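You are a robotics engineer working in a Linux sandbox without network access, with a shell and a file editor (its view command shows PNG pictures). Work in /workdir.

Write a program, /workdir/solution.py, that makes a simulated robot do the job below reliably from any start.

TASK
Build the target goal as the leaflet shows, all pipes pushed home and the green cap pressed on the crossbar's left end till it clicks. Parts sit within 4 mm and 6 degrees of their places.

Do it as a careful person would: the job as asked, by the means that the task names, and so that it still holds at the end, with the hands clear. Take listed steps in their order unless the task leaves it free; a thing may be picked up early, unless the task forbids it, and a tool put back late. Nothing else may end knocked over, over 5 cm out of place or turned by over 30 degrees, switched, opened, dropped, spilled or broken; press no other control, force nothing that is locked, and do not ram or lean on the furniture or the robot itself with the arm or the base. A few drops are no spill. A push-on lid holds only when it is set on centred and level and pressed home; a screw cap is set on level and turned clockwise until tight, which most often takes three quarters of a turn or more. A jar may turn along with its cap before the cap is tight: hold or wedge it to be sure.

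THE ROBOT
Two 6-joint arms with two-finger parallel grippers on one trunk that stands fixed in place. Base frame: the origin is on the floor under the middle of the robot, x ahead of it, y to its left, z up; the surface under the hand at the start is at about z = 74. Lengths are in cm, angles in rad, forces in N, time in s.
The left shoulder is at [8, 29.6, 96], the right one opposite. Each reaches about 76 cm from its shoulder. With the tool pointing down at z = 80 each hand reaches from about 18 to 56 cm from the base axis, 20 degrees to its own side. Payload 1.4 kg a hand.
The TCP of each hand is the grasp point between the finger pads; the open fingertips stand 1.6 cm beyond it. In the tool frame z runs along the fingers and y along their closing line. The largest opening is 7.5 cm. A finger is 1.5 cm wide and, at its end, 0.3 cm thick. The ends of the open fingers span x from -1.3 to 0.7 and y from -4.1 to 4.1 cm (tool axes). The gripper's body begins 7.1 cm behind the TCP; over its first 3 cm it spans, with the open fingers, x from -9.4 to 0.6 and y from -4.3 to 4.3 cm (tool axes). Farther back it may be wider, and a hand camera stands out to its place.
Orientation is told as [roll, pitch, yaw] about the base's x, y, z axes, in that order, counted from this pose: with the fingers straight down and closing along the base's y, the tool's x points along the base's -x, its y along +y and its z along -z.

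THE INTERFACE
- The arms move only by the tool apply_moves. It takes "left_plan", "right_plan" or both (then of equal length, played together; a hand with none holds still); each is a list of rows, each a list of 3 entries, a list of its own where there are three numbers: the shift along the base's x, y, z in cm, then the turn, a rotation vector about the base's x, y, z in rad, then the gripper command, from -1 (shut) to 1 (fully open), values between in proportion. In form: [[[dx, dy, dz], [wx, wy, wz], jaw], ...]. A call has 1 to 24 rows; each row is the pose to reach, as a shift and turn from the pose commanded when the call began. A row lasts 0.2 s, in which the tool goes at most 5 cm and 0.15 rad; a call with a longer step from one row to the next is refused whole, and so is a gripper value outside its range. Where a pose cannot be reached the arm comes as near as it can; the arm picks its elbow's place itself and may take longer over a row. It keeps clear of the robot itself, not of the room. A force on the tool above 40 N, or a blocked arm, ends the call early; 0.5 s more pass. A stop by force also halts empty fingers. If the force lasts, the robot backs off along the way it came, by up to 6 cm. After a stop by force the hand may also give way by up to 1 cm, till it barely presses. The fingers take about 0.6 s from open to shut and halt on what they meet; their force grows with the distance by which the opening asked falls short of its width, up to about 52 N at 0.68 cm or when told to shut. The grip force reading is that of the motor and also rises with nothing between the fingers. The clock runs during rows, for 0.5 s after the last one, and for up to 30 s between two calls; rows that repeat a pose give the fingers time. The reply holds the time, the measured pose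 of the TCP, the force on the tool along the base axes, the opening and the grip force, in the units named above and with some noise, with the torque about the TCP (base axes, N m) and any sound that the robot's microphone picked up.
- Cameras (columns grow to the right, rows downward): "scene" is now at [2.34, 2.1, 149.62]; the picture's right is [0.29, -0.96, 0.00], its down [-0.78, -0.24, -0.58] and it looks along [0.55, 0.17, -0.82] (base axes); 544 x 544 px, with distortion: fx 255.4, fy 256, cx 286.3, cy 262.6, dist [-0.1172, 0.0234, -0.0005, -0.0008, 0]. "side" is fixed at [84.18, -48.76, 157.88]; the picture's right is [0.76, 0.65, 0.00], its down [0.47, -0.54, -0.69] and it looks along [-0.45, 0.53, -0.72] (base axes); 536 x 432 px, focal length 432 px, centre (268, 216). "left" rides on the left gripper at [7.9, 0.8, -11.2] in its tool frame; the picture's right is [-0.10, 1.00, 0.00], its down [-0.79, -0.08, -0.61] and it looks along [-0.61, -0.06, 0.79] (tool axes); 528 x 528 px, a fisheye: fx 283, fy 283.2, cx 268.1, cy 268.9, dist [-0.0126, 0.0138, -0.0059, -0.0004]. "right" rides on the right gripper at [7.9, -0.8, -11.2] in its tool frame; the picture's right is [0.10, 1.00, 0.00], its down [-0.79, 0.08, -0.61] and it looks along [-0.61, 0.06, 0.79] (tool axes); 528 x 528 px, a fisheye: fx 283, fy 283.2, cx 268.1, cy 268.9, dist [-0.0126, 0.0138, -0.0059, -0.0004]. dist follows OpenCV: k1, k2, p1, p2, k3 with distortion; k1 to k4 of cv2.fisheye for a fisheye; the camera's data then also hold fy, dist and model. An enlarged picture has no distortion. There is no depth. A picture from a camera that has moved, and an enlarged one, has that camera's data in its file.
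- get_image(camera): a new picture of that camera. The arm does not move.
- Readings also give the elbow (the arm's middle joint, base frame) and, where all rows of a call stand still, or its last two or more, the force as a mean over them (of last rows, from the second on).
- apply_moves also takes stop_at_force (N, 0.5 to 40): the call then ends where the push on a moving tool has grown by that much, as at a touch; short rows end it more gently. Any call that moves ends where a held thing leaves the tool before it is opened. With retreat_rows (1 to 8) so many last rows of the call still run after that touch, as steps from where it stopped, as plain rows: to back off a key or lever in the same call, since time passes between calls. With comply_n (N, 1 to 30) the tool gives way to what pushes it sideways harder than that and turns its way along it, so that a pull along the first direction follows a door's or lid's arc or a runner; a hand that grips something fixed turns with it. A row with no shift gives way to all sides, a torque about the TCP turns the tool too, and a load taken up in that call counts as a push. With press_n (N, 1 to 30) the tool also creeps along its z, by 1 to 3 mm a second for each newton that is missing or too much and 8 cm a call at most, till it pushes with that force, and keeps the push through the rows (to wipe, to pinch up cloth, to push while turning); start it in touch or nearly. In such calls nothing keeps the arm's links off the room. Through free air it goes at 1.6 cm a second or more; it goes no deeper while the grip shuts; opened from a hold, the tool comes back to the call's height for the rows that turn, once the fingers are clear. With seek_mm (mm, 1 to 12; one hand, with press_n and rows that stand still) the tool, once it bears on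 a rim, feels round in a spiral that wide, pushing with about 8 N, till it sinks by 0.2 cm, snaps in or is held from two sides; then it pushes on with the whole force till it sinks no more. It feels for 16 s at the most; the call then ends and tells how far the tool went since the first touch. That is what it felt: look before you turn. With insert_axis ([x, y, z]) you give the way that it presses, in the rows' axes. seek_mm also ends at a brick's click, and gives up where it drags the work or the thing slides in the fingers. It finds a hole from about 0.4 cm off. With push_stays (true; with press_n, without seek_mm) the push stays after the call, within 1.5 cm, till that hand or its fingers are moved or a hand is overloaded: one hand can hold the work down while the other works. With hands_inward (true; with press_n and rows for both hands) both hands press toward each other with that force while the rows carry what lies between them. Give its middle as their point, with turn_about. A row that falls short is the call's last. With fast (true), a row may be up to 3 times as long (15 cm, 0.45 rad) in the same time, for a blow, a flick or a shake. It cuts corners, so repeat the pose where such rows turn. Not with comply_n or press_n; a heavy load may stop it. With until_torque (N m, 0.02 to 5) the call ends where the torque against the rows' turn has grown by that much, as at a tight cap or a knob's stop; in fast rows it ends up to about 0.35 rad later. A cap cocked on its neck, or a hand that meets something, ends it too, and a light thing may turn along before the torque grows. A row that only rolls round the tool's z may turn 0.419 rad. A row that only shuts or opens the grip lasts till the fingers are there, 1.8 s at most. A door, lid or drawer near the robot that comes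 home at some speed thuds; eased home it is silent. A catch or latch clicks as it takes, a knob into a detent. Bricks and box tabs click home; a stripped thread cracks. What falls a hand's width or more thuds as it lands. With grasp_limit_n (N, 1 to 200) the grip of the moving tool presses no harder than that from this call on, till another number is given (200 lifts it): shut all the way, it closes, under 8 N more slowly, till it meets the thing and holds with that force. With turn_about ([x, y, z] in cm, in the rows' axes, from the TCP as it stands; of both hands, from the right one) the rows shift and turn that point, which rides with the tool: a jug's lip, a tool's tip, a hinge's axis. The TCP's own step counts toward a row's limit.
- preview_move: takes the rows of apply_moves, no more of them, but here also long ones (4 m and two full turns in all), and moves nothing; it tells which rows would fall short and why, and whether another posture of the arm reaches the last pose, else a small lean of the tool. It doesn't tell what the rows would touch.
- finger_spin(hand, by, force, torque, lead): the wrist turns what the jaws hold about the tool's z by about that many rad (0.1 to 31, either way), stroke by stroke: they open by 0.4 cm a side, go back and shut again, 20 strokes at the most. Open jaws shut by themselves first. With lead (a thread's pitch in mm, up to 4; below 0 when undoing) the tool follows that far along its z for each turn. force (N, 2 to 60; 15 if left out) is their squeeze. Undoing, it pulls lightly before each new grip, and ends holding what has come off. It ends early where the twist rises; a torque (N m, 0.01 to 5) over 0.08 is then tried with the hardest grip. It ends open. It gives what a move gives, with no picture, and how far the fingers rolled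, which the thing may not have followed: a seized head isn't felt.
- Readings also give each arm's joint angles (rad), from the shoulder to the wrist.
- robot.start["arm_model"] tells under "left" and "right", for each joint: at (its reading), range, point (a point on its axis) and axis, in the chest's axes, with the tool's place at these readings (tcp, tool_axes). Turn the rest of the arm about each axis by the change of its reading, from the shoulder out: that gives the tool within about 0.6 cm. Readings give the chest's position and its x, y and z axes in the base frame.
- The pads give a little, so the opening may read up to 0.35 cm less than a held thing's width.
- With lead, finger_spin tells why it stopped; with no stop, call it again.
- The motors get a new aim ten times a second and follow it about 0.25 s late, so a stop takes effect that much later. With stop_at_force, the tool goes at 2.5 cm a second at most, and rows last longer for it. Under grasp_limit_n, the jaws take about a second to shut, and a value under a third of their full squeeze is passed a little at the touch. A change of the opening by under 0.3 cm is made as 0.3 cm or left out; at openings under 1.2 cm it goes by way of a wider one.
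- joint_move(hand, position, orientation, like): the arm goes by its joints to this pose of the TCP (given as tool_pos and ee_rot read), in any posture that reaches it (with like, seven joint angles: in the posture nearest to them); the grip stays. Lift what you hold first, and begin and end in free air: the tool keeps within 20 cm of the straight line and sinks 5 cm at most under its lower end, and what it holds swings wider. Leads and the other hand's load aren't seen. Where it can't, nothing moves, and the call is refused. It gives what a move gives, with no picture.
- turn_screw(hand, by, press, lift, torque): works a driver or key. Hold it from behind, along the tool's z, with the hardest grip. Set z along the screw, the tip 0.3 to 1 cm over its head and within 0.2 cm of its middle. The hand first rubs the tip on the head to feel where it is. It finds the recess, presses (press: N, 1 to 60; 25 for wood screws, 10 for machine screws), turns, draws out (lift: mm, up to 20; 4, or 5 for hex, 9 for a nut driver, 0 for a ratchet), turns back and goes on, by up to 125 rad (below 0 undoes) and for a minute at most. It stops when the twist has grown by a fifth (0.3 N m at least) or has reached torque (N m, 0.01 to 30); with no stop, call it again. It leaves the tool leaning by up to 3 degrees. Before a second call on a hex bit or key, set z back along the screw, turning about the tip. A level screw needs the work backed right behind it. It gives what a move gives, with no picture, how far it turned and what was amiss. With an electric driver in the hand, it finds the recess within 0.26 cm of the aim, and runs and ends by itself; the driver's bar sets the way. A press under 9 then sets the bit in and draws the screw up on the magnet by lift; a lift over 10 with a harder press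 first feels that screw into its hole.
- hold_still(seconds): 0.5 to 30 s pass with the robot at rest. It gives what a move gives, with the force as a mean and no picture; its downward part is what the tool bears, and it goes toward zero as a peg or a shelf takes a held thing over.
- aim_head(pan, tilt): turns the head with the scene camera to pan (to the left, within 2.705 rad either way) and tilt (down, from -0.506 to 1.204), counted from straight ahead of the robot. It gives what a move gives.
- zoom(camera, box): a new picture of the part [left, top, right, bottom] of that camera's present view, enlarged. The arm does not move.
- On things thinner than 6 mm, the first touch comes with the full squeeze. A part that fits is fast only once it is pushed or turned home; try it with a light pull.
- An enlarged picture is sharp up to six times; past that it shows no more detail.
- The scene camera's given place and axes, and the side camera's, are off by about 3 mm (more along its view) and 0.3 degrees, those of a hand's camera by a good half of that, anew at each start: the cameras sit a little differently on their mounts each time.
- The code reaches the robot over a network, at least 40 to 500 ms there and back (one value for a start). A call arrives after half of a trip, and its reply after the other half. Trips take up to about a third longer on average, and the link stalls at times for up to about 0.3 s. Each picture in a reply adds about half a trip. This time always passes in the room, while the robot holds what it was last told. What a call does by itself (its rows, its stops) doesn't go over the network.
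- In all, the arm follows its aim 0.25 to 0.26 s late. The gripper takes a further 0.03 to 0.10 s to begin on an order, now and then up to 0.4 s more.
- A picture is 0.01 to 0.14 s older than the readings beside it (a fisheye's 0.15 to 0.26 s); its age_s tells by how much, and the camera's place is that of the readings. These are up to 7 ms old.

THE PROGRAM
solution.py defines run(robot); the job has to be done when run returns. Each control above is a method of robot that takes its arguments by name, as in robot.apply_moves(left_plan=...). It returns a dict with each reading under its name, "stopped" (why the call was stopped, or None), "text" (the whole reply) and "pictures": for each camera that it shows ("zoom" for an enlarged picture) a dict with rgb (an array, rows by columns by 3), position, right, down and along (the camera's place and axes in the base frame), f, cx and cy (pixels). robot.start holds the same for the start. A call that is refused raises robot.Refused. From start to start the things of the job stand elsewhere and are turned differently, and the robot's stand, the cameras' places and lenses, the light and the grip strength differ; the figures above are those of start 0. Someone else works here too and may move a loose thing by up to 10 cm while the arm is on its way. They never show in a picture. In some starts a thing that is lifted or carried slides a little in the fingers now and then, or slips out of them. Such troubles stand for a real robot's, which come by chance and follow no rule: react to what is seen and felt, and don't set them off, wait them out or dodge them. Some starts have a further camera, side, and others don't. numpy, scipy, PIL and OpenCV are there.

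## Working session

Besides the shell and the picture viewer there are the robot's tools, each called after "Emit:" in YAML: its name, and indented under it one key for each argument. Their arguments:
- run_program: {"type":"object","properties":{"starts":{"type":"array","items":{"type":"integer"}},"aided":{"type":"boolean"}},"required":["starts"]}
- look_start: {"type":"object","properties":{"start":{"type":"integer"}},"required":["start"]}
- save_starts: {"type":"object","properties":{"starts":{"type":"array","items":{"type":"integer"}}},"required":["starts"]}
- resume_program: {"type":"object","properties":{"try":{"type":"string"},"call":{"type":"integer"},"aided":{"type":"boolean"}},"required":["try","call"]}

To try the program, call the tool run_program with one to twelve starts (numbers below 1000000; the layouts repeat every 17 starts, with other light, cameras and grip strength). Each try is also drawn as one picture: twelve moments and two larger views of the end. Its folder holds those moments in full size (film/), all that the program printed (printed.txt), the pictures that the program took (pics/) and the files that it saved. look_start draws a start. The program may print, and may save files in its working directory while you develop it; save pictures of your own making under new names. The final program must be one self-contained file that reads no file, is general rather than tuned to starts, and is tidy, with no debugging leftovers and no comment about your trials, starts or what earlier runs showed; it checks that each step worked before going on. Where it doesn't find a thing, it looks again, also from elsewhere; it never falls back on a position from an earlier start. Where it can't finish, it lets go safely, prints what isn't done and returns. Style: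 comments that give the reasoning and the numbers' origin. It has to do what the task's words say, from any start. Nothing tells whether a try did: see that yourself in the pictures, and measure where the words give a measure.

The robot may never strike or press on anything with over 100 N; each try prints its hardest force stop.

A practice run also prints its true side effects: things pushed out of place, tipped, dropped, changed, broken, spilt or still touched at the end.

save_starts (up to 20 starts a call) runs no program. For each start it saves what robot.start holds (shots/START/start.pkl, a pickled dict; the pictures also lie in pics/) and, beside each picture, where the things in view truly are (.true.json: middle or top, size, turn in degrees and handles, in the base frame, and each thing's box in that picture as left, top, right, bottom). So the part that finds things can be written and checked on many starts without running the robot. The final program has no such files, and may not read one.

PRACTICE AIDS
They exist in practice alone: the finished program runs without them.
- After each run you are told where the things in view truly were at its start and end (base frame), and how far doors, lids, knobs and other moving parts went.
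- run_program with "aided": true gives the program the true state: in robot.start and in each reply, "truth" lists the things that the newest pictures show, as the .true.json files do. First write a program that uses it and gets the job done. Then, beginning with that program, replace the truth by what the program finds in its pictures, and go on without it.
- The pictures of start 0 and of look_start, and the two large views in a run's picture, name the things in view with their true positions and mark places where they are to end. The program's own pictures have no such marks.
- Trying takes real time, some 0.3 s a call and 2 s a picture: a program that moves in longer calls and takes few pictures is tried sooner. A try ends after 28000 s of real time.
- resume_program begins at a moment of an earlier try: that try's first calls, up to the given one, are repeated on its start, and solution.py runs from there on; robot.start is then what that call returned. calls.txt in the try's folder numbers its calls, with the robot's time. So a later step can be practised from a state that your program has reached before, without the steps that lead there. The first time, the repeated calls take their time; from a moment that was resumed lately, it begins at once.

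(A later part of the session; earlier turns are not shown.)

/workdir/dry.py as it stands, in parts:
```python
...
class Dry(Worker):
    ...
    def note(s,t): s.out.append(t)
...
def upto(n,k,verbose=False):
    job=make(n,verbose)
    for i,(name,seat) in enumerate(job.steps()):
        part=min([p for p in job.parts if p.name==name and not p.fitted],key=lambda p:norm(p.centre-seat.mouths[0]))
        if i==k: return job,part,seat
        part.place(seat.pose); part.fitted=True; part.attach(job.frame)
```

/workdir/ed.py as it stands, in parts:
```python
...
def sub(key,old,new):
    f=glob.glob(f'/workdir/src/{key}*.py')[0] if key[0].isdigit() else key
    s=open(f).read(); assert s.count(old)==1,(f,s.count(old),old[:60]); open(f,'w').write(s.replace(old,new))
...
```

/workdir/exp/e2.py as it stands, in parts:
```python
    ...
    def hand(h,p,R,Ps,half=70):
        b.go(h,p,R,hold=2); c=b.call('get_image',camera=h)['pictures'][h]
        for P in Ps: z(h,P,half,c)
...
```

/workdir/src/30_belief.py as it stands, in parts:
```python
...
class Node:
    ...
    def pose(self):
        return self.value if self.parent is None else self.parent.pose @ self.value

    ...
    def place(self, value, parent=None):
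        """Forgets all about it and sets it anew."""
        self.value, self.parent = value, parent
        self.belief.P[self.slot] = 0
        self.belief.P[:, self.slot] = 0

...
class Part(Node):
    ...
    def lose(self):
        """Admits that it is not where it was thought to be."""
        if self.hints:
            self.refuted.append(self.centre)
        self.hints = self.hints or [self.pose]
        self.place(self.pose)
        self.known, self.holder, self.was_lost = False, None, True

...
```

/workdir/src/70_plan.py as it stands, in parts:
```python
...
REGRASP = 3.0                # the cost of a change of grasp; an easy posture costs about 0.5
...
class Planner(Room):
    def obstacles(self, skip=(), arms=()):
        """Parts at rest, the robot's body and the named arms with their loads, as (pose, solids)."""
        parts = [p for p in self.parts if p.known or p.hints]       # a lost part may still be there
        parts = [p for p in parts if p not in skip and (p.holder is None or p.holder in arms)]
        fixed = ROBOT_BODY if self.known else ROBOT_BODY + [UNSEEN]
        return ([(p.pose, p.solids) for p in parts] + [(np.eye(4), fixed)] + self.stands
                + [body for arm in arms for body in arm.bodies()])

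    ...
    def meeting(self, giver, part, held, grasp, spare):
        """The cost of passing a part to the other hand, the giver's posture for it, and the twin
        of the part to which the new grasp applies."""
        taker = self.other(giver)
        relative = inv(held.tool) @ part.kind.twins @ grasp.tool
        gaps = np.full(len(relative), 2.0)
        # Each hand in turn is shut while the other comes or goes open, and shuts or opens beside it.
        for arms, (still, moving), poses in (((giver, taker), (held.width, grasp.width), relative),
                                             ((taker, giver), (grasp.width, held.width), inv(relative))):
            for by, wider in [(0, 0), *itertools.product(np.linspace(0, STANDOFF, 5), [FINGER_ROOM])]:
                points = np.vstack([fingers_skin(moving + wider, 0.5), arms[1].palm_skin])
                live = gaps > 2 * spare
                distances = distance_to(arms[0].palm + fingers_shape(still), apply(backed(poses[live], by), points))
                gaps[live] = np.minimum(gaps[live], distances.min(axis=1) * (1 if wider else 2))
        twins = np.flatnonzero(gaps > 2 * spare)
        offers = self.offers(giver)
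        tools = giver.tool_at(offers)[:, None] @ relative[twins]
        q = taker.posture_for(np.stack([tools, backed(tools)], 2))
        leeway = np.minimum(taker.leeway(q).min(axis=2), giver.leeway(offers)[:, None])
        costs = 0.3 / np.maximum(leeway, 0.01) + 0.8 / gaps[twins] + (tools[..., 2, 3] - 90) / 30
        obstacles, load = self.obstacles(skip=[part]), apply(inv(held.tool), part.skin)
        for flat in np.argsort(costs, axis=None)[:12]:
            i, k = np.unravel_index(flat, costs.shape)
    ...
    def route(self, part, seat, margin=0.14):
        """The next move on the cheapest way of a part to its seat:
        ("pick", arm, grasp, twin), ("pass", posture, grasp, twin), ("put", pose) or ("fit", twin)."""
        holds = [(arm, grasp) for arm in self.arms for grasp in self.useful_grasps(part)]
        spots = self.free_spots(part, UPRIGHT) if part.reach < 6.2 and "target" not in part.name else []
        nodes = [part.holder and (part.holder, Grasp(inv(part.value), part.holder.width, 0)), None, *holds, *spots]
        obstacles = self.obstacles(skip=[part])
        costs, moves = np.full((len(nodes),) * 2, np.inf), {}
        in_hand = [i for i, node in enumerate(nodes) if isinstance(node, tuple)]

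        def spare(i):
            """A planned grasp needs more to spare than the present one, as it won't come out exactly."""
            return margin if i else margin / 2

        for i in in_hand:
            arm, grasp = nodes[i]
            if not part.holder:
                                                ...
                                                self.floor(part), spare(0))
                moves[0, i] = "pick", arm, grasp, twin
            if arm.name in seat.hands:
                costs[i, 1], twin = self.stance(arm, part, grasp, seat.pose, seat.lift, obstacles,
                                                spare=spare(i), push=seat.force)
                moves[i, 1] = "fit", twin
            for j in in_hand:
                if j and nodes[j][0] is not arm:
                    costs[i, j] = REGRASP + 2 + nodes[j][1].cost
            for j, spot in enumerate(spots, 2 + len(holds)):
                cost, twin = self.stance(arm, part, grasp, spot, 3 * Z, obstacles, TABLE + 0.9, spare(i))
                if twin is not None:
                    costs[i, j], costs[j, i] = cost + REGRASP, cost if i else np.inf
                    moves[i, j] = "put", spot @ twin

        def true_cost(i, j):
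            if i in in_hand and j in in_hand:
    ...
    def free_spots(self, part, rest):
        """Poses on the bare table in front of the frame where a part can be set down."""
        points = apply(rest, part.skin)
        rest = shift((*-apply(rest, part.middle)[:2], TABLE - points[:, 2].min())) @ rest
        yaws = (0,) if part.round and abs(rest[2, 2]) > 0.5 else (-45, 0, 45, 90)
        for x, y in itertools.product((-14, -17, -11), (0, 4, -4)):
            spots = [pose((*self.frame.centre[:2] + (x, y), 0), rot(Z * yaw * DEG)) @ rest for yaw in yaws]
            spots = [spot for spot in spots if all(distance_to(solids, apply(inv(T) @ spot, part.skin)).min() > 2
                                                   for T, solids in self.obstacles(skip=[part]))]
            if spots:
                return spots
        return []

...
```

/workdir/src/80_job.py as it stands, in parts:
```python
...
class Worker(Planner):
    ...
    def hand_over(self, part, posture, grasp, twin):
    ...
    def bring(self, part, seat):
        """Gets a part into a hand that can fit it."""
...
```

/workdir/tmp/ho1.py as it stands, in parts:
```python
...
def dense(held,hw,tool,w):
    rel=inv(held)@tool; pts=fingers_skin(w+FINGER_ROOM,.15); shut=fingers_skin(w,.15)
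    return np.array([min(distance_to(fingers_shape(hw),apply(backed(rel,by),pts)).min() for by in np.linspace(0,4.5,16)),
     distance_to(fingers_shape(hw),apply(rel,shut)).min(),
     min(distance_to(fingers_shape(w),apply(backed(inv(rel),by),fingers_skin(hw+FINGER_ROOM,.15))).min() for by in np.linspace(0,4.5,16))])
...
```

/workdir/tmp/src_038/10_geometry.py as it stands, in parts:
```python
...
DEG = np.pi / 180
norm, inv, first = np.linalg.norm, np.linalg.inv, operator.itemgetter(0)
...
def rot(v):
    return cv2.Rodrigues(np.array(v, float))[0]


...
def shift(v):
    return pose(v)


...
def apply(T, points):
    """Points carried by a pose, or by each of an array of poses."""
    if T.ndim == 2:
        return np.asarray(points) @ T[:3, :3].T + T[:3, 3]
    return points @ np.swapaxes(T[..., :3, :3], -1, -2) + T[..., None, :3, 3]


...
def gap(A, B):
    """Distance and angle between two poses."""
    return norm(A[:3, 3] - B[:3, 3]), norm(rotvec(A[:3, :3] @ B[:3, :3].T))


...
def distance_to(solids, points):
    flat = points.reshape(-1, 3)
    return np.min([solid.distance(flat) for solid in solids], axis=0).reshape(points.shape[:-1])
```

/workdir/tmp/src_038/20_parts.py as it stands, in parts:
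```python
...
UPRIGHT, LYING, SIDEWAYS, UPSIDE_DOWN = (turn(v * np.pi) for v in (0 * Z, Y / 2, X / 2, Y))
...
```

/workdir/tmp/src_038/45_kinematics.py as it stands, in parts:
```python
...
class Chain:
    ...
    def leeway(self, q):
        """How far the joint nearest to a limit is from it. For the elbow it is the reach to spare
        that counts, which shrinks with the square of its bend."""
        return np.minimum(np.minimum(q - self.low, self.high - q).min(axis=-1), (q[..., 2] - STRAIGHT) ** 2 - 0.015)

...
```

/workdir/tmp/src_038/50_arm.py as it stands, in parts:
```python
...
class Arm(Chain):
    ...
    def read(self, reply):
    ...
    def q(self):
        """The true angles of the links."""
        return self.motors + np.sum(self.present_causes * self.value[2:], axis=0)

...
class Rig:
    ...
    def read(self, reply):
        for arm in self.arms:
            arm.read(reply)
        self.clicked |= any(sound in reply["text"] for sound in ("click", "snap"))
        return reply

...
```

```bash
cd /workdir; cat src/50_arm.py; cat src/60_room.py
```

```text
# ======================================================================================
# The arms. Each joint is a soft spring with dry friction, so the program keeps its own
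# account of the joint angles that it has commanded, and leads each joint by its friction.
# ======================================================================================

STIFFNESS = np.array([80, 80, 80, 10, 10, 10.0])     # N m per rad, from pushes on the table
# Friction makes a moving joint trail its command: rad at no load, and more per N m of weight.
FRICTION = np.array([[8.9, 7.5, 8.0, 12.7, 15.0, 16.0], [0, 1.75, 1.32, 8.5, 20, 0]]) / 1000
DROOP = np.array([0, -0.31, -0.39, -0.8, -10, 0]) / 1000     # rad per N m, whichever way it goes
SCATTER = np.array([2.1, 3.4, 5.0, 3.6, 2.4, 2.5]) / 1000   # of where a moved joint comes to rest
PLAY = np.array([0.145, 0.045, 0.01, 0.055, 0.075, 0.065]) * DEG   # between motor and link
LEVERS = np.array([45, 45, 35, 24, 20, 12.0])        # about how far a rad moves the hand
WANDER = sigmas(0.07, 0.12 * DEG)    # what the model of an arm's errors leaves unexplained
FULL_OPENING = 7.5


class Setback(Exception):
    """A move or step did not work out; it may on another try."""


class Arm(Chain):
    """Where a hand truly is. `value` holds the arm's errors, which the filter learns: a small
    motion each of base and tool, and for each joint an offset, a gain, its sag and its play."""

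    def __init__(self, belief, start, name):
        model = start["arm_model"][name]
        super().__init__(model, np.array(start["chest position"]))
        self.belief, self.name = belief, name
        self.command = self.motors = self.at_start = np.array(model["at"])[JOINTS]
        self.adrift = False              # a stop has changed the command to something unknown
        self.slack = np.zeros(6)         # where each motor is in its play, from -1 to 1
        self.sticking = np.zeros((2, 6))     # friction met lately beyond the model's, down and up
        self.value = np.vstack([np.zeros((5, 6)), -PLAY])
        self.slot = belief.add(self, np.r_[sigmas(0.4, 0.012), sigmas(0.3, 0.02),
                                           np.repeat([0.03, 0.008, 0.004, 0.0005], 6)])
        self.hand = Node(belief, np.eye(4), WANDER, self)
        mount = inv(self.forward(self.motors)) @ camera_pose(start["pictures"][name])
        self.camera = Node(belief, mount, sigmas(0.17, 0.17 * DEG), self.hand)
        self.palm = palm_shape(mount)
        self.palm_skin = skin_of(self.palm, 2.5)
        self.outline = np.vstack([self.palm[0].corners, self.palm[-1].b, 1.6 * Z])
        self.jaw = FULL_OPENING          # the opening asked for
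        self.part, self.width = None, 0.0    # what it holds, and how wide that is
        self.anchor = self.motors        # the posture in which it took hold
        self._pose = None, None
        self.read(start)

    @staticmethod
    def moved(value, step):
        return value + step.reshape(6, 6)

    def causes(self, q, slack):
        return np.array([np.ones(6), q - self.at_start, self.weight(q), slack])

    def read(self, reply):
        motors = np.array(reply[self.name + "_joint angles"])[JOINTS]
        change, self.motors = motors - self.motors, motors
        self.slack = np.clip(self.slack + change / PLAY, -1, 1)
        self.present_causes = self.causes(motors, self.slack)
        self.opening = reply[self.name + "_opening"]
        self.force = np.array(reply.get(self.name + "_mean force", reply[self.name + "_force"]))
        if change.any():
            self.hand.fade(np.exp(-0.04 - 2 * norm(change)), WANDER)
            self.sticking *= np.exp(-2 * norm(change))

    @property
    def q(self):
        """The true angles of the links."""
        return self.motors + np.sum(self.present_causes * self.value[2:], axis=0)

    def motors_for(self, q, slack):
        return q - np.sum(self.causes(q + self.motors - self.q, slack) * self.value[2:], axis=0)

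    def _errors(self):
        base, tool = self.value[:2]
        return shift(base[:3]) @ turn(base[3:], self.base), pose(tool[:3], rot(tool[3:]))

    @property
    def pose(self):
        key = self.value.tobytes() + self.present_causes.tobytes()
        if self._pose[0] != key:
            base, tool = self._errors()
            self._pose = key, base @ self.forward(self.q) @ tool
        return self._pose[1]

    def tool_at(self, q):
        base, tool = self._errors()
        return base @ self.forward(q) @ tool @ self.hand.value

    def posture_for(self, T):
        base, tool = self._errors()
        return self.inverse(inv(base) @ T @ inv(tool @ self.hand.value))

    def twists(self, q, about):
        """Shift of a point of the hand, and its turn, per turn of each joint."""
        _, points, axes = self.links(q)
        return np.concatenate([np.cross(axes, about - points), axes], -1).swapaxes(-1, -2)

    def motion(self):
        G, twists = np.zeros((6, len(self.belief.P))), self.twists(self.q, np.zeros(3))
        G[:, self.slot] = np.hstack([adjoint(shift(self.base)), adjoint(self.pose),
                                     *(twists * cause for cause in self.present_causes)])
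        return G

    def bodies(self, q=None):
        """The gripper and the limbs, each as a pose and solids."""
        q = self.q if q is None else q
        limbs = [Tube(a - unit(b - a) * r * 0.8, b + unit(b - a) * r * 0.8, r) for a, b, r in self.limbs(q)]
        return [(self.tool_at(q), self.palm + fingers_shape(round(self.opening, 1))), (np.eye(4), limbs)]

    def holds(self):
        """Whether the fingers have stopped at the width of the part; the pads give a little."""
        return abs(self.opening + 0.1 - self.width) < 0.45

    def aim(self, motors, way=0):
        """The command that takes joints to these readings going up (1) or down (-1), or holds them (0)."""
        weight = self.weight(motors)
        friction = FRICTION[0] + FRICTION[1] * np.abs(weight) + np.where(way < 0, *self.sticking)
        return motors + DROOP * weight + way * friction

    def strain(self, q, force, at):
        """What to add to the commands so that the hand pushes with this force at a point."""
        return force @ self.twists(q, at)[..., :3, :] / 100 / STIFFNESS

    def strength(self, q, way, at):
        """The hardest push (N) at a point. The robot takes an arm for blocked, and stops it, once
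        its command lies much more than 22 cm or 0.62 rad ahead of it."""
        lead = np.sum(self.twists(q, self.forward(q)[..., None, :3, 3]) * self.strain(q, way, at)[..., None, :], -1)
        return 1 / np.maximum(norm(lead[..., :3], axis=-1) / 22, norm(lead[..., 3:], axis=-1) / 0.62)


class Rig:
    """The robot: both arms, and the calls that move them."""

    def __init__(self, robot):
        self.robot, self.belief = robot, Belief()
        self.left, self.right = self.arms = [Arm(self.belief, robot.start, n) for n in ("left", "right")]
        self.setbacks, self.clicked = 0, False       # in the present step

    def other(self, arm):
        return self.right if arm is self.left else self.left

    def read(self, reply):
        for arm in self.arms:
            arm.read(reply)
        self.clicked |= any(sound in reply["text"] for sound in ("click", "snap"))
        return reply

    def send(self, commands, **options):
        """Plays joint commands, equally many for each arm named, as rows of tool poses."""
        for arm in commands:
            if arm.adrift:
                self.resync(arm)
        plans = {arm: np.vstack([arm.command, rows]) for arm, rows in commands.items()}
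        steps = [[gap(A, B) for A, B in itertools.pairwise(arm.forward(rows))] for arm, rows in plans.items()]
        pieces = (np.array(steps) / (4.4, 0.13)).max(axis=(0, 2)).astype(int) + 1   # a row's limits
        for arm, rows in plans.items():
            plans[arm] = np.vstack([np.linspace(a, b, n + 1)[1:] for a, b, n in zip(rows, rows[1:], pieces)])
        for done in range(0, pieces.sum(), 24):
            arguments = {}
            for arm, rows in plans.items():
                start, rows = arm.forward(arm.command), rows[done:done + 24]
                arguments[arm.name + "_plan"] = [
                    [(T[:3, 3] - start[:3, 3]).tolist(), rotvec(T[:3, :3] @ start[:3, :3].T).tolist(),
                     float(2 * arm.jaw / FULL_OPENING - 1)] for T in arm.forward(rows)]
                arm.command = rows[-1]
            reply = self.read(self.robot.apply_moves(**arguments, **options))
            if reply["stopped"] or "out of reach" in reply["text"]:
                for arm in plans:
                    arm.command, arm.adrift = arm.motors, True
                raise Setback(reply["stopped"] or "the arm fell short")

    def follow(self, arm, postures):
        """Moves through link postures, a row each, and leaves the joints without strain."""
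        postures = np.atleast_2d(postures)
        steps = np.diff(np.vstack([arm.q, postures]), axis=0)
        ways = np.sign(steps) * (np.abs(steps) > 1e-4)
        slack, rows = arm.slack, [arm.aim(arm.motors, 0.7 * ways[0])]
        for q, way in zip(postures, ways):
            slack = np.where(way == 0, slack, way)
            motors = arm.motors_for(q, slack)
            rows.append(arm.aim(motors, way))
        before = arm.motors
        self.send({arm: rows + [rows[-1], arm.aim(motors)]})
        # A joint that stuck, or fell short by more than chance, is led farther next time.
        short = (motors - arm.motors) * way
        short *= np.abs(short) / (np.abs(short) + 2 * SCATTER) + 0.5 * (np.abs(arm.motors - before) < 0.0015)
        arm.sticking = np.clip(arm.sticking + short * [way < 0, way > 0], -FRICTION[0], 2 * FRICTION[0])

    def glide(self, arm, goal, step=1.5):
        """Moves the tool along a straight line, or as good as straight, by `step` a row."""
        start = arm.hand.pose
        length, angle = gap(start, goal)
        n = int(max(length / step, angle / 0.08)) + 1
        line = np.array([between(start, goal, (k + 1) / n) for k in range(n)])
        postures = np.clip(arm.posture_for(line), arm.low + 0.04, arm.high - 0.04)
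        if (np.array(list(map(gap, arm.tool_at(postures), line))) > (0.8, 0.06)).any():
            raise Setback("a straight move is out of reach")
        self.follow(arm, postures)

    def grip(self, arm, opening, squeeze=200):
        arm.jaw = min(opening, FULL_OPENING)
        self.send({arm: [arm.aim(arm.motors)] * 5}, grasp_limit_n=squeeze)

    def resync(self, arm):
        """Makes the command known again after a stop: joint_move sets it outright."""
        T = arm.forward(arm.motors)
        angles = Rotation.from_matrix(T[:3, :3] @ DOWN).as_euler("xyz")
        like = np.insert(arm.motors, 2, 0)
        command = arm.motors
        self.read(self.robot.joint_move(hand=arm.name, position=T[:3, 3].tolist(),
                                        orientation=angles.tolist(), like=like.tolist()))
        arm.command, arm.adrift = command, False


# ======================================================================================
# The room: where things are, as the cameras tell it.
# ======================================================================================

PLATFORM = 16.5              # front of the robot's platform; the table begins a little beyond it
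ROBOT_BODY = [box((-20, PLATFORM), (-46, 46), (0, 88)), Tube((0, 0, 80), (0, 0, 160), 4)]    # with the mast
PLACES = np.array(list(itertools.product(range(14, 96), range(-72, 73), [0.0])))    # all within reach


class Room(Rig):
    def __init__(self, robot):
        super().__init__(robot)
        pictures = robot.start["pictures"]
        self.rng = np.random.default_rng(0)
        self.head = Node(self.belief, camera_pose(pictures["scene"]), np.zeros(6))
        self.scene = Node(self.belief, np.eye(4), sigmas((0.3, 0.3, 0.5), 0.3 * DEG), self.head)
        self.cameras = {"scene": self.scene, "left": self.left.camera, "right": self.right.camera}
        self.lenses = {name: Lens(pictures[name]) for name in self.cameras}
        self.balances = {name: white_balance(pictures[name]) for name in self.cameras}
        self.parts = [Part(self.belief, name, kind) for name, kind in kit()]
        self.leaflet, *self.pieces = self.parts
        self.frame = self.pieces[0]
        self.frame.fitted = True
        self.supports = {}       # each part's cradles or holder, which stay when it is taken
        self.wall = 50.0         # on the left, at least a hand's width beyond where parts are laid out

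    @property
    def known(self):
        return [part for part in self.parts if part.known and (self.frame.known or not part.fitted)]

    @property
    def stands(self):
        return [stand for stands in self.supports.values() for stand in stands]

    def blockers(self, camera):
        """All that can hide something from a camera: (owner, pose, solids, growth)."""
        result = [(part, part.pose, part.solids, 0.03) for part in self.known]
        result += [(None, *fixed, 0) for fixed in self.stands + [(np.eye(4), ROBOT_BODY[:1])]]
        for arm in self.arms:
            (T, gripper), limbs = arm.bodies()
            result.append((arm, *limbs, 0.5))
            if camera is arm.camera:     # the palm and fingers hide things from it, but not its own body
                result += [(camera, T, gripper[:3], 0.5), (arm, T, gripper[5:], 0.25)]
            else:
                result.append((arm, T, gripper, 0.3))
        return result

    def snap(self, name, points=None, margin=1.0):
        """A new view from a camera, enlarged to the points and so many cm around them."""
        camera, lens = self.cameras[name], self.lenses[name]
        half = np.inf
        if points is not None:
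            local = apply(inv(camera.pose), points)
            uv = lens.project(local)
            palm = [b[1:] for b in self.blockers(camera) if b[0] is camera]
            inside = lens.shows(uv) & ~hidden(np.array(points), camera.pose[:3, 3], palm)
            if inside.any():
                low, high = uv[inside].min(axis=0), uv[inside].max(axis=0)
                half = (high - low).max() / 2 + margin * lens.f[0] / norm(local, axis=1).mean()
        if half > 0.27 * lens.size[0]:
            picture = self.robot.get_image(camera=name)["pictures"][name]
        else:
            half = int(max(half, lens.size[0] / 12))     # sharp up to six times
            u, v = np.clip((low + high) / 2, half, lens.size - half).astype(int).tolist()
            picture = self.robot.zoom(camera=name, box=[u - half, v - half, u + half, v + half])["pictures"]["zoom"]
        if name == "scene":
            self.head.value = camera_pose(picture)
        return View(picture, camera, self.balances[name])

    def study(self, views, parts):
        """Fits parts to views taken from where the cameras now are; returns each one's Fit."""
        parts = [p for p in parts if any(v.shows(v.pixels(apply(p.pose, p.skin))).any() for v in views)]
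        return fit(self.belief, views, parts, self.blockers, self.rng)

    def visible(self, camera, points, ignore=()):
        """Which points nothing hides from a camera."""
        return ~hidden(points, camera.pose[:3, 3], [b[1:] for b in self.blockers(camera) if b[0] not in ignore])

    def claimed(self, view, points, part):
        """Which points line up with something else of the part's colour, which would look the same."""
        if part.hints and part.name == "green cap":      # it may have rolled onto the plate
            return np.zeros(len(points), bool)
        alike = [(p.pose, [s for s in p.solids if s.colour == part.colour], 0.2) for p in self.known if p is not part]
        return hidden(2 * points - view.eye, view.eye, alike)

    def in_sight(self, view, part):
        """The share of a part that a view shows."""
        points = apply(part.pose, part.skin)
        return np.mean(view.shows(view.pixels(points)) & self.visible(view.camera, points, [part]))

    def refit(self, views, parts, unsettle):
        """As study(), but a fit can lock on to the wrong edges, and things do shift. So it supposes
        in turn hardly any shift, a common one and a big one, and keeps what suits best."""
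        saved, trials = self.belief.save(), []
        for scale, handicap, enough in ((0.15, 0, 1.15), (1, 0.02, 0.8), (6, 0.2, 0)):
            self.belief.restore(saved)
            unsettle(scale)
            results = self.study(views, parts)
            share, worst, _ = overall(results.values())
            trials.append((share + worst / 2 - handicap, self.belief.save(), results))
            score, state, results = max(trials, key=first)
            if score > enough or not results:
                break
        self.belief.restore(state)
        return results

    def orient(self, view, parts):
        """Finds where a camera is among parts that rest, allowing for a nudge to the frame."""
        def unsettle(scale):
            self.frame.loosen(np.array([0.15, 0.15, 0.01]) * scale, Z * 0.6 * DEG * scale)
            for arm in self.arms:
                if view.camera is arm.camera or arm.part and arm.part.fitted:
                    arm.hand.loosen(WANDER[:3] * scale, WANDER[3:] * scale)

        return self.refit([view], parts, unsettle)

    def locate(self, views, part):
        """Measures where a part is among others; returns the Fit of the part."""
        for view in views:
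            self.orient(view, [other for other in self.known if other is not part])
        return overall(self.refit(views, [part], part.unsettle).values())

    def guesses(self, view, part, rest):
        """Tries a part that rests this way at all places that show its colour, and at all turns.
        Returns the poses that suit a view best, each with its cost."""
        lying = abs(rest[2, 2]) < 0.5
        floor = (TABLE + TRAY) / 2 if part.kind.grasps else TABLE
        height = CRADLE if part.is_pipe and lying else floor - apply(rest, part.skin)[:, 2].min()
        pivot = apply(rest, part.solids[0].centre)
        rest, marks = shift((*-pivot[:2], height)) @ rest, PLACES + Z * (pivot[2] + height)
        uv = view.pixels(marks)
        keep = view.shows(uv)
        if not keep.any():
            return []
        scale = view.f[0] / norm(marks[keep].mean(axis=0) - view.eye)     # pixels per cm
        coloured = cv2.dilate(view.colour(part.colour), np.ones((int(1.5 * scale) + 1,) * 2))
        keep &= coloured.ravel()[view.index(uv)] > 0.5
        places = PLACES[keep][self.visible(view.camera, marks[keep]) & ~self.claimed(view, marks[keep], part)]
        # Within a cell of 20 cm, the outline looks much the same everywhere.
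        cells = [places[(places // 20 == cell).all(axis=1)] for cell in np.unique(places // 20, axis=0)]
        middle = PLACES[np.argmin(norm(uv - view.size / 2, axis=1))]
        radius = norm(apply(rest, part.skin)[:, :2], axis=1).max()
        turns = 1 if part.round and not lying else int(6 + 3 * radius) * 2 + 1
        trials = []
        for T in pose(R=spin(Z, np.arange(turns) * 2 * np.pi / turns)) @ rest:
            edges = Edges(view, part, T=shift(middle) @ T, spacing=scale * part.reach / 12)
            pick = self.rng.permutation(np.flatnonzero(edges.outline))[:60]
            if len(pick):
                trials += [trial for cell in cells for trial in best_places(edges, pick, T, cell, scale)]
        best = []
        for cost, T in sorted(trials, key=first)[:400]:
            gaps = (gap(B @ shift(part.middle), T @ shift(part.middle)) for _, B in best)
            if len(best) < 6 and not any(distance < 2.5 and angle < 1.2 for distance, angle in gaps):
                best.append((cost, T))
        return best

    def trace(self, view, part, T):
        """The edges, closely spaced, that a part at this pose would show among all other things."""
        return Edges(view, part, [b[1:] for b in self.blockers(view.camera) if b[0] is not part], T, spacing=3)

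    def wrong_way_round(self, view, bar):
        """Whether the crossbar has its collar at the other end. Nearly all of its outline fits either
        way, so only the sides next to its ends count; where few are seen, their share tends to a half."""
        def share(T):
            edges = self.trace(view, bar, T)
            sides = edges.ends & (np.abs(edges.tangents[:, 2]) > 0.9)
            return (edges.found()[sides].sum() + 1.5) / (sides.sum() + 3) if sides.any() else 0.5

        return share(bar.pose @ bar.end_for_end) > 2 * share(bar.pose) + 0.2

    def suppose(self, part, T, view):
        """Puts a part near a pose and fits it to a view; returns how convincing that is, 0 to 1."""
        part.place(inv(view.camera.pose) @ T, view.camera)     # a guess shares its camera's errors
        part.attach(None)
        part.loosen((0.6, 0.6, 3), (0.3, 0.3, 0.6 / part.reach), shift(part.centre))
        # The frame stands on the table, a part there or on a tray, and a lost one on anything.
        height, tilt = (0.9 if part.hints else 0.3, 0.01) if part.kind.grasps else (0.08, 1e-4)
        motion = adjoint(shift(-part.centre)) @ part.motion()
        self.belief.observe(motion[2:5], np.zeros(3), (height, tilt, tilt))
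        part.known = True
        if part.hints and part.kind.grasps:      # it may lie aslant
            results = self.refit([view], [part], lambda k: part.loosen(0, k * DEG * (X + Y), shift(part.centre)))
        else:
            self.note_support(part)
            results = self.study([view], [part])
        result = results.get(part, Fit(0, 0, 0))
        edges = self.trace(view, part, part.pose)
        rim = edges.outline
        others = [p for p in self.known if p is not part and not (p.fitted and part.hints)]
        if result.share <= FITS or rim.sum() < 10 or any(part.pierces(p) or p.pierces(part) for p in others):
            return 0
        if part.name == "crossbar" and self.wrong_way_round(view, part):
            return 0
        contrast = edges.contrast(edges.uv[None, rim], 3, rim)[0]
        contrast *= ~self.claimed(view, apply(part.pose, edges.points[rim]), part)
        seen = self.in_sight(view, part)
        return (np.mean([*result[:2], contrast.mean(), worst_side(contrast, edges.normal[rim])])
                * min(0.4 + seen, 0.85 + 0.15 * seen))

    def search(self, part, views, least):
        """Looks for a part in some views, and marks it as known if it scores at least so much."""
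        rests = part.kind.rests if part.hints else part.kind.rests[:1]
        guesses = sorted([(cost - 2 * part.odds(T), T, view) for view in views for rest in rests
                          for cost, T in self.guesses(view, part, rest)], key=first)
        guesses = guesses[:9] + [(0, T, view) for T in part.hints for view in views]
        if part.name == "crossbar":
            guesses += [(0, T @ part.end_for_end, view) for _, T, view in guesses[:2]]
        saved, supports, trials = self.belief.save(), self.supports.copy(), []
        for _, T, view in guesses:
            trials.append((self.suppose(part, T, view) + part.odds(part.pose), part.pose, view))
            self.belief.restore(saved)
            part.known, self.supports = False, supports.copy()
        score, *best = max(trials, key=first, default=[0])
        part.known = score > least and self.suppose(part, *best) > 0
        if part.known and not part.was_lost:
            self.wall = max(self.wall, part.centre[1] + 11)

    def search_all(self, parts, views):
        """Clear finds are taken first, so that a short pipe isn't seen in a piece of a longer one."""
        for least, part in itertools.product((0.58, 0.35), parts):
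            if not part.known:
                self.search(part, views, least)

    def note_support(self, part):
        """Cradles and holders look just like the tray, so their places follow from the parts'."""
        T = part.pose
        if "target" in part.name:
            self.supports[part] = [(pose(T[:3, 3] * (1, 1, 0), rot(Z * heading(T[:3, 0]))), holder_shape())]
        elif part.is_pipe:
            inset = 4.2 if part.name == "crossbar" else 2.0
            self.supports[part] = [(pose(apply(T, Z * at) * (1, 1, 0), rot(Z * heading(T[:3, 2]))), cradle_shape())
                                   for at in (inset, 2 * part.middle[2] - inset)]
```

```bash
cd /workdir; cat > tmp/mc1.py <<'E'
import sys
args=sys.argv[1:]; sys.argv=sys.argv[:1]
exec(open('dry.py').read())
exec(open('tmp/ho1.py').read().split("if __name__")[0].split('\n',1)[1])
def ho(s,part,posture,grasp,twin):
    s.note('gap%s'%dense(inv(part.value),2.83,twin@grasp.tool,2.83).round(1)); Worker.hand_over(s,part,posture,grasp,twin)
Dry.hand_over=ho
for seed in map(int,args):
    rng=np.random.default_rng(seed); n=int(rng.integers(17)); k=[3,4,15,15][seed%4]
    job,part,seat=upto(n,k,True); job.seat=seat
    rest=[LYING,LYING,LYING,UPSIDE_DOWN][seed//4%4]
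    while True:
        xy=rng.uniform((24,-30),(55,15)); yaw=rng.uniform(-180,180)
        T=pose((*xy,0),rot(Z*yaw*DEG))@rest; T=shift(Z*(74-apply(T,part.skin)[:,2].min()))@T
        if all(distance_to(so,apply(inv(P)@T,part.skin)).min()>1.5 for P,so in job.obstacles(skip=[part])): break
    part.lose(); part.place(T); part.known=True; t=time.time()
    try: job.bring(part,seat)
    except Setback as e: job.note('!!!! %s'%e)
    print(seed,'L%d k%d'%(n,k),xy.round(),'yaw %d'%yaw if rest is LYING else 'UD',' '.join(job.out),'%ds'%(time.time()-t),flush=True)
E
(timeout 500 python3 - $(seq 0 2 47) < tmp/mc1.py > tmp/o1.txt 2>&1 & timeout 500 python3 - $(seq 1 2 47) < tmp/mc1.py > tmp/o2.txt 2>&1; wait); sort -n tmp/o1.txt tmp/o2.txt | sed -e 's/ b0.75 h1.25//g' -e 's/([0-9]*s)//g' | cut -c1-200
```

```text
                                      ^^^^^^^^
                                      ^^^^^^^^
    self.reach(arm, part, grasp)
    self.reach(arm, part, grasp)
    self.tell_ends(part, arm)
    self.tell_ends(part, arm)
    sight = unit(apply(inv(cap.pose), view.eye) - cap.middle)
    sight = unit(apply(inv(cap.pose), view.eye) - cap.middle)
    {"pick": self.pick, "pass": self.hand_over, "put": self.put}[action](part, *details)
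    {"pick": self.pick, "pass": self.hand_over, "put": self.put}[action](part, *details)
    ~~~~~~~~~~^^^^^^^^^^^^^^^^^^
    ~~~~~~~~~~^^^^^^^^^^^^^^^^^^
    ~~~~~~~~~~~~~~^^^^^^^^^^^
    ~~~~~~~~~~~~~~^^^^^^^^^^^
    ~~~~~~~~~~~~~~~~~~~~~~~~~~~~~~~~~~~~~~~~~~~~~~~~~~~~~~~~~~~~~~~~~~~~^^^^^^^^^^^^^^^^
    ~~~~~~~~~~~~~~~~~~~~~~~~~~~~~~~~~~~~~~~~~~~~~~~~~~~~~~~~~~~~~~~~~~~~^^^^^^^^^^^^^^^^
  File "/workdir/src/80_job.py", line 133, in tell_ends
  File "/workdir/src/80_job.py", line 133, in tell_ends
  File "/workdir/src/80_job.py", line 156, in reach
  File "/workdir/src/80_job.py", line 156, in reach
  File "/workdir/src/80_job.py", line 204, in pick
  File "/workdir/src/80_job.py", line 204, in pick
  File "/workdir/src/80_job.py", line 233, in bring
  File "/workdir/src/80_job.py", line 233, in bring
  File "<stdin>", line 17, in <module>
  File "<stdin>", line 17, in <module>
AttributeError: 'NoneType' object has no attribute 'eye'
AttributeError: 'NoneType' object has no attribute 'eye'
Traceback (most recent call last):
Traceback (most recent call last):
```

```bash
cd /workdir; sed -i 's/^Dry.hand_over=ho/Dry.hand_over=ho; Dry.tell_ends=lambda *a:None/' tmp/mc1.py; cat > tmp/mc.sh <<'E'
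(timeout 540 python3 - $(seq 0 2 47) < tmp/mc1.py > tmp/o1.txt 2>&1 & timeout 540 python3 - $(seq 1 2 47) < tmp/mc1.py > tmp/o2.txt 2>&1; wait); sort -n tmp/o1.txt tmp/o2.txt | sed -e 's/ b0.75 h1.25//g' -e 's/([0-9]*s)//g' -e 's/ b0.90 h1.00//g'| cut -c1-200
E
bash tmp/mc.sh
```

```text
0 L14 k3 [ 32. -28.] yaw -174 TIGHT pickR(p-75) pass(p30) gap[0.2 0.3 0.8] fit 8s
1 L8 k4 [ 53. -24.] yaw 161 pickR(p-60) fit 2s
2 L14 k15 [33.  7.] yaw -146 pickL(p75) fit 2s
3 L13 k15 [31.  6.] yaw 29 pickL(p-90) fit 4s
4 L12 k3 [40. 14.] yaw -150 pickL(p-60) fit 2s
5 L11 k4 [ 26. -13.] yaw -32 pickR(p75) fit 2s
6 L7 k15 [ 35. -13.] yaw -45 pickR(p-90) pass(p30) gap[0.4 0.4 0.9] fit 4s
7 L16 k15 [33.  9.] yaw -178 pickL(p-75) fit 2s
8 L12 k3 [ 55. -16.] yaw 103 pickL(p-60) fit 2s
9 L7 k4 [33. -3.] yaw 99 pickR(p75) fit 1s
10 L13 k15 [30.  7.] yaw -126 pickL(p90) fit 2s
11 L2 k15 [29. 12.] yaw -154 !!!! no way to bring the green cap to its place 2s
12 L10 k3 [ 35. -20.] UD pickR(p-150) pass(p30) gap[1.2 0.7 1.3] fit 4s
13 L15 k4 [26. 13.] UD pickLat[0.2 0.  0.1] z[0. 0. 1.] x[ 1.  0. -0.] w2.8 pass(p45) gap[1.  0.6 1.3] fit 3s
14 L2 k15 [ 47. -27.] UD pickRat[0.2 0.  0.1] z[0. 0. 1.] x[ 1.  0. -0.] w2.8 pass(p45) gap[1.  0.6 1.3] fit 3s
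15 L15 k15 [ 42. -23.] UD pickRat[0.2 0.  0.1] z[0. 0. 1.] x[ 1.  0. -0.] w2.8 pass(p60) gap[1.  0.6 1. ] fit 4s
16 L9 k3 [ 50. -28.] yaw 108 pickR(p-90) pass(p37 b0.75 h1.50) gap[0.4 0.4 0.8] fit 4s
17 L12 k4 [29. -5.] yaw -47 pickR(p-60) fit 2s
18 L15 k15 [54. -5.] yaw 51 !!!! no way to bring the green cap to its place 3s
19 L10 k15 [34.  2.] yaw 101 pickL(p-60) fit 2s
20 L15 k3 [ 38. -25.] yaw 8 pickR(p75) fit 2s
21 L5 k4 [ 31. -22.] yaw 163 pickR(p90) pass(p-150) gap[0.3 0.3 1. ] pass(p-15) gap[1.4 0.6 0.7] !!!! something keeps the fingers from the black cap 6s
22 L13 k15 [ 30. -26.] yaw 55 pickR(p-90) pass(p30) gap[0.2 0.2 0.9] fit 7s
23 L0 k15 [44.  8.] yaw -107 pickL(p75) fit 2s
24 L6 k3 [27.  3.] yaw 115 pickL(p-60) fit 2s
25 L8 k4 [ 24. -20.] yaw -47 pickR(p75) fit 2s
26 L14 k15 [29. -5.] yaw -116 pickL(p90) fit 2s
27 L0 k15 [ 30. -17.] yaw 159 pickL(p-90) fit 1s
28 L11 k3 [ 26. -15.] UD pickRat[0.2 0.  0.1] z[0. 0. 1.] x[ 1.  0. -0.] w2.8 pass(p45) gap[1.  0.6 1.3] fit 3s
29 L15 k4 [ 36. -29.] UD pickRat[0.2 0.  0.1] z[0. 0. 1.] x[ 1.  0. -0.] w2.8 pass(p45) gap[1.  0.6 1.3] fit 3s
30 L1 k15 [ 37. -26.] UD pickRat[0.2 0.  0.1] z[0. 0. 1.] x[ 1.  0. -0.] w2.8 pass(p45) gap[1.  0.6 1.3] fit 4s
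31 L9 k15 [26.  0.] UD pickRat[0.2 0.  0.1] z[0. 0. 1.] x[ 1.  0. -0.] w2.8 pass(p45) gap[1.  0.6 1.3] fit 3s
32 L14 k3 [ 42. -13.] yaw -63 !!!! no way to bring the black cap to its place 3s
33 L14 k4 [ 42. -14.] yaw 92 pickL(p-75) pass(p49 b0.97 h1.50) gap[0.1 0.2 0.2] fit 5s
34 L1 k15 [ 51. -19.] yaw 54 TIGHT pickR(p120) !!!! no way to bring the green cap to its place 7s
35 L1 k15 [ 49. -23.] yaw 172 pickR(p-90) pass(p30) gap[0.4 0.4 0.9] fit 9s
36 L6 k3 [36. 10.] yaw -34 pickL(p90) fit 2s
37 L2 k4 [ 45. -27.] yaw 73 pickR(p90) passat[0.2 0.  0.1] z[0. 0. 1.] x[ 1.  0. -0.] w2.8 gap[0.5 0.4 0.6] pass(p45) gap[1.  0.6 1.3] fit 8s
38 L4 k15 [32.  2.] yaw 48 pickL(p-90) fit 3s
39 L16 k15 [ 41. -24.] yaw -69 pickR(p-90) pass(p30) gap[0.3 0.3 0.9] fit 4s
40 L9 k3 [45. 12.] yaw -158 pickL(p-45) pass(p-150) gap[0.2 0.2 1. ] pass(p45) gap[1.1 0.5 1. ] fit 6s
41 L11 k4 [ 48. -24.] yaw 117 pickR(p-60) fit 3s
42 L1 k15 [27. 14.] yaw 94 pickL(p-60) fit 2s
43 L8 k15 [ 25. -29.] yaw 122 pickL(p-60) fit 2s
44 L11 k3 [ 32. -12.] UD pickRat[0.2 0.  0.1] z[0. 0. 1.] x[ 1.  0. -0.] w2.8 pass(p45) gap[1.  0.6 1.3] fit 3s
45 L15 k4 [ 46. -28.] UD pickRat[0.2 0.  0.1] z[0. 0. 1.] x[ 1.  0. -0.] w2.8 pass(p45) gap[1.  0.6 1.3] fit 6s
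46 L8 k15 [ 26. -18.] UD pickRat[0.2 0.  0.1] z[0. 0. 1.] x[ 1.  0. -0.] w2.8 pass(p45) gap[1.  0.6 1.3] fit 3s
47 L1 k15 [34.  2.] UD pickR(p-150) pass(p60) gap[1.4 0.9 1.1] fit 11s
```

```bash
cd /workdir; cat ed.py; python3 - <<'E'
from ed import *
sub('70','''        spots = self.free_spots(part, UPRIGHT) if part.reach < 6.2 and "target" not in part.name else []
''','''        spots = self.free_spots(part, UPRIGHT) if part.reach < 6.2 and "target" not in part.name else []
        # Two hands hardly fit on a cap that was picked up from its side, so it may be laid down again.
        if "cap" in part.name and (part.was_lost or self.setbacks):
            spots += self.free_spots(part, LYING)
''')
sub('70','''        yaws = (0,) if part.round and abs(rest[2, 2]) > 0.5 else (-45, 0, 45, 90)
''','''        yaws = range(-45, 315, 45) if abs(rest[2, 2]) < 0.99 else (0,) if part.round else (-45, 0, 45, 90)
''')
sub('70','''        gaps = np.full(len(relative), 2.0)
''','''        gaps, least = np.full(len(relative), 2.0), max(2 * spare, 0.14)
''')
sub('70','live = gaps > 2 * spare','live = gaps > least')
sub('70','twins = np.flatnonzero(gaps > 2 * spare)','twins = np.flatnonzero(gaps > least)')
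sub('70','costs[i, j] = REGRASP + 2 + nodes[j][1].cost','costs[i, j] = REGRASP + 2 + self.setbacks + nodes[j][1].cost')
E
cat > tmp/mc.sh <<'E'
(timeout 540 python3 - $1 < tmp/mc1.py > tmp/o1.txt 2>&1 & timeout 540 python3 - $2 < tmp/mc1.py > tmp/o2.txt 2>&1; wait); sort -n tmp/o1.txt tmp/o2.txt | sed -e 's/ b0.75 h1.25//g' -e 's/([0-9]*s)//g' -e 's/ b0.90 h1.00//g'| cut -c1-200
E
bash tmp/mc.sh "0 6 16 21 22 33 34 12" "35 37 39 40 13 14 47 15"
```

```text
import glob
def sub(key,old,new):
    f=glob.glob(f'/workdir/src/{key}*.py')[0] if key[0].isdigit() else key
    s=open(f).read(); assert s.count(old)==1,(f,s.count(old),old[:60]); open(f,'w').write(s.replace(old,new))
def span(key,a,b,new):
    f=glob.glob(f'/workdir/src/{key}*.py')[0] if key[0].isdigit() else key
    s=open(f).read(); assert s.count(a)==1,(f,s.count(a),a); i=s.index(a); j=s.index(b,i+1) if b else len(s); open(f,'w').write(s[:i]+new+s[j:])
0 L14 k3 [ 32. -28.] yaw -174 TIGHT pickR(p-75) put pickL(p-60) fit 24s
6 L7 k15 [ 35. -13.] yaw -45 pickR(p-90) pass(p30) gap[0.4 0.4 0.9] fit 13s
12 L10 k3 [ 35. -20.] UD pickR(p-150) pass(p30) gap[1.2 0.7 1.3] fit 10s
13 L15 k4 [26. 13.] UD pickLat[0.2 0.  0.1] z[0. 0. 1.] x[ 1.  0. -0.] w2.8 pass(p45) gap[1.  0.6 1.3] fit 10s
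14 L2 k15 [ 47. -27.] UD pickRat[0.2 0.  0.1] z[0. 0. 1.] x[ 1.  0. -0.] w2.8 pass(p45) gap[1.  0.6 1.3] fit 11s
15 L15 k15 [ 42. -23.] UD pickRat[0.2 0.  0.1] z[0. 0. 1.] x[ 1.  0. -0.] w2.8 pass(p60) gap[1.  0.6 1. ] fit 12s
16 L9 k3 [ 50. -28.] yaw 108 pickR(p-90) pass(p37 b0.75 h1.50) gap[0.4 0.4 0.8] fit 12s
21 L5 k4 [ 31. -22.] yaw 163 pickR(p90) put pickR(p-60) !!!! something keeps the fingers from the black cap 11s
22 L13 k15 [ 30. -26.] yaw 55 pickR(p-90) pass(p30) gap[0.2 0.2 0.9] fit 16s
33 L14 k4 [ 42. -14.] yaw 92 pickL(p-60) fit 7s
34 L1 k15 [ 51. -19.] yaw 54 pickR(p120) put pickR(p-90) pass(p30) gap[0.4 0.4 0.9] fit 44s
35 L1 k15 [ 49. -23.] yaw 172 pickR(p-90) pass(p30) gap[0.4 0.4 0.9] fit 18s
37 L2 k4 [ 45. -27.] yaw 73 pickR(p90) put pickR(p75) fit 23s
39 L16 k15 [ 41. -24.] yaw -69 pickR(p75) put pickL(p-60) fit 21s
40 L9 k3 [45. 12.] yaw -158 pickL(p-45) put pickR(p75) fit 15s
47 L1 k15 [34.  2.] UD pickR(p-150) pass(p60) gap[1.4 0.9 1.1] fit 20s
```

```bash
cd /workdir; cat > tmp/mc2.py <<'E'
src=open('tmp/mc1.py').read().replace("for seed in","""_g=Dry.glide
def gl(s,arm,goal,step=1.5):
    _g(s,arm,goal,step); print('glide',arm.name,goal[:3,3].round(2),np.round(gap(arm.hand.pose,goal),2),arm.q.round(2),np.abs(arm.value).max().round(3),arm.leeway(arm.q).round(2))
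Dry.glide=gl
for seed in""")
exec(src)
E
python3 - 21 < tmp/mc2.py
```

```text
glide right [ 30.92 -17.83  80.45] [0. 0.] [ 0.8   0.79  1.76  1.32  1.91 -1.93] 0.0 0.13
glide right [ 30.02 -20.88  77.27] [0. 0.] [ 0.75  0.8   1.92  1.14  1.94 -1.96] 0.0 0.1
glide right [ 30.36 -20.08  81.44] [0.76 0.02] [ 0.77  0.68  1.88  1.25  1.93 -1.97] 0.067 0.09
glide right [23.98 -4.45 77.41] [0.79 0.02] [0.81 0.67 1.84 0.9  1.55 1.59] 0.067 0.47
glide right [25.12 -2.93 81.8 ] [0.77 0.02] [0.82 0.61 1.71 1.05 1.55 1.59] 0.067 0.47
glide right [26.03 -6.36 79.87] [0.87 0.03] [ 0.72  0.38  2.14  0.62  1.04 -1.66] 0.067 0.4
glide right [24.47 -4.7  75.99] [0.87 0.03] [ 0.8   0.48  2.19  0.42  1.04 -1.57] 0.067 0.49
glide right [24.47 -4.7  75.99] [0.87 0.03] [ 0.8   0.48  2.19  0.42  1.04 -1.57] 0.067 0.49
glide right [24.47 -4.7  75.99] [0.87 0.03] [ 0.8   0.48  2.19  0.42  1.04 -1.57] 0.067 0.49
glide right [24.47 -4.7  75.99] [0.87 0.03] [ 0.8   0.48  2.19  0.42  1.04 -1.57] 0.067 0.49
glide right [24.47 -4.7  75.99] [0.87 0.03] [ 0.8   0.48  2.19  0.42  1.04 -1.57] 0.067 0.49
21 L5 k4 [ 31. -22.] yaw 163 pickR(3s)(p90 b0.75 h1.25) put(3s) pickR(3s)(p-60 b0.75 h1.25) !!!! something keeps the fingers from the black cap 10s
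```

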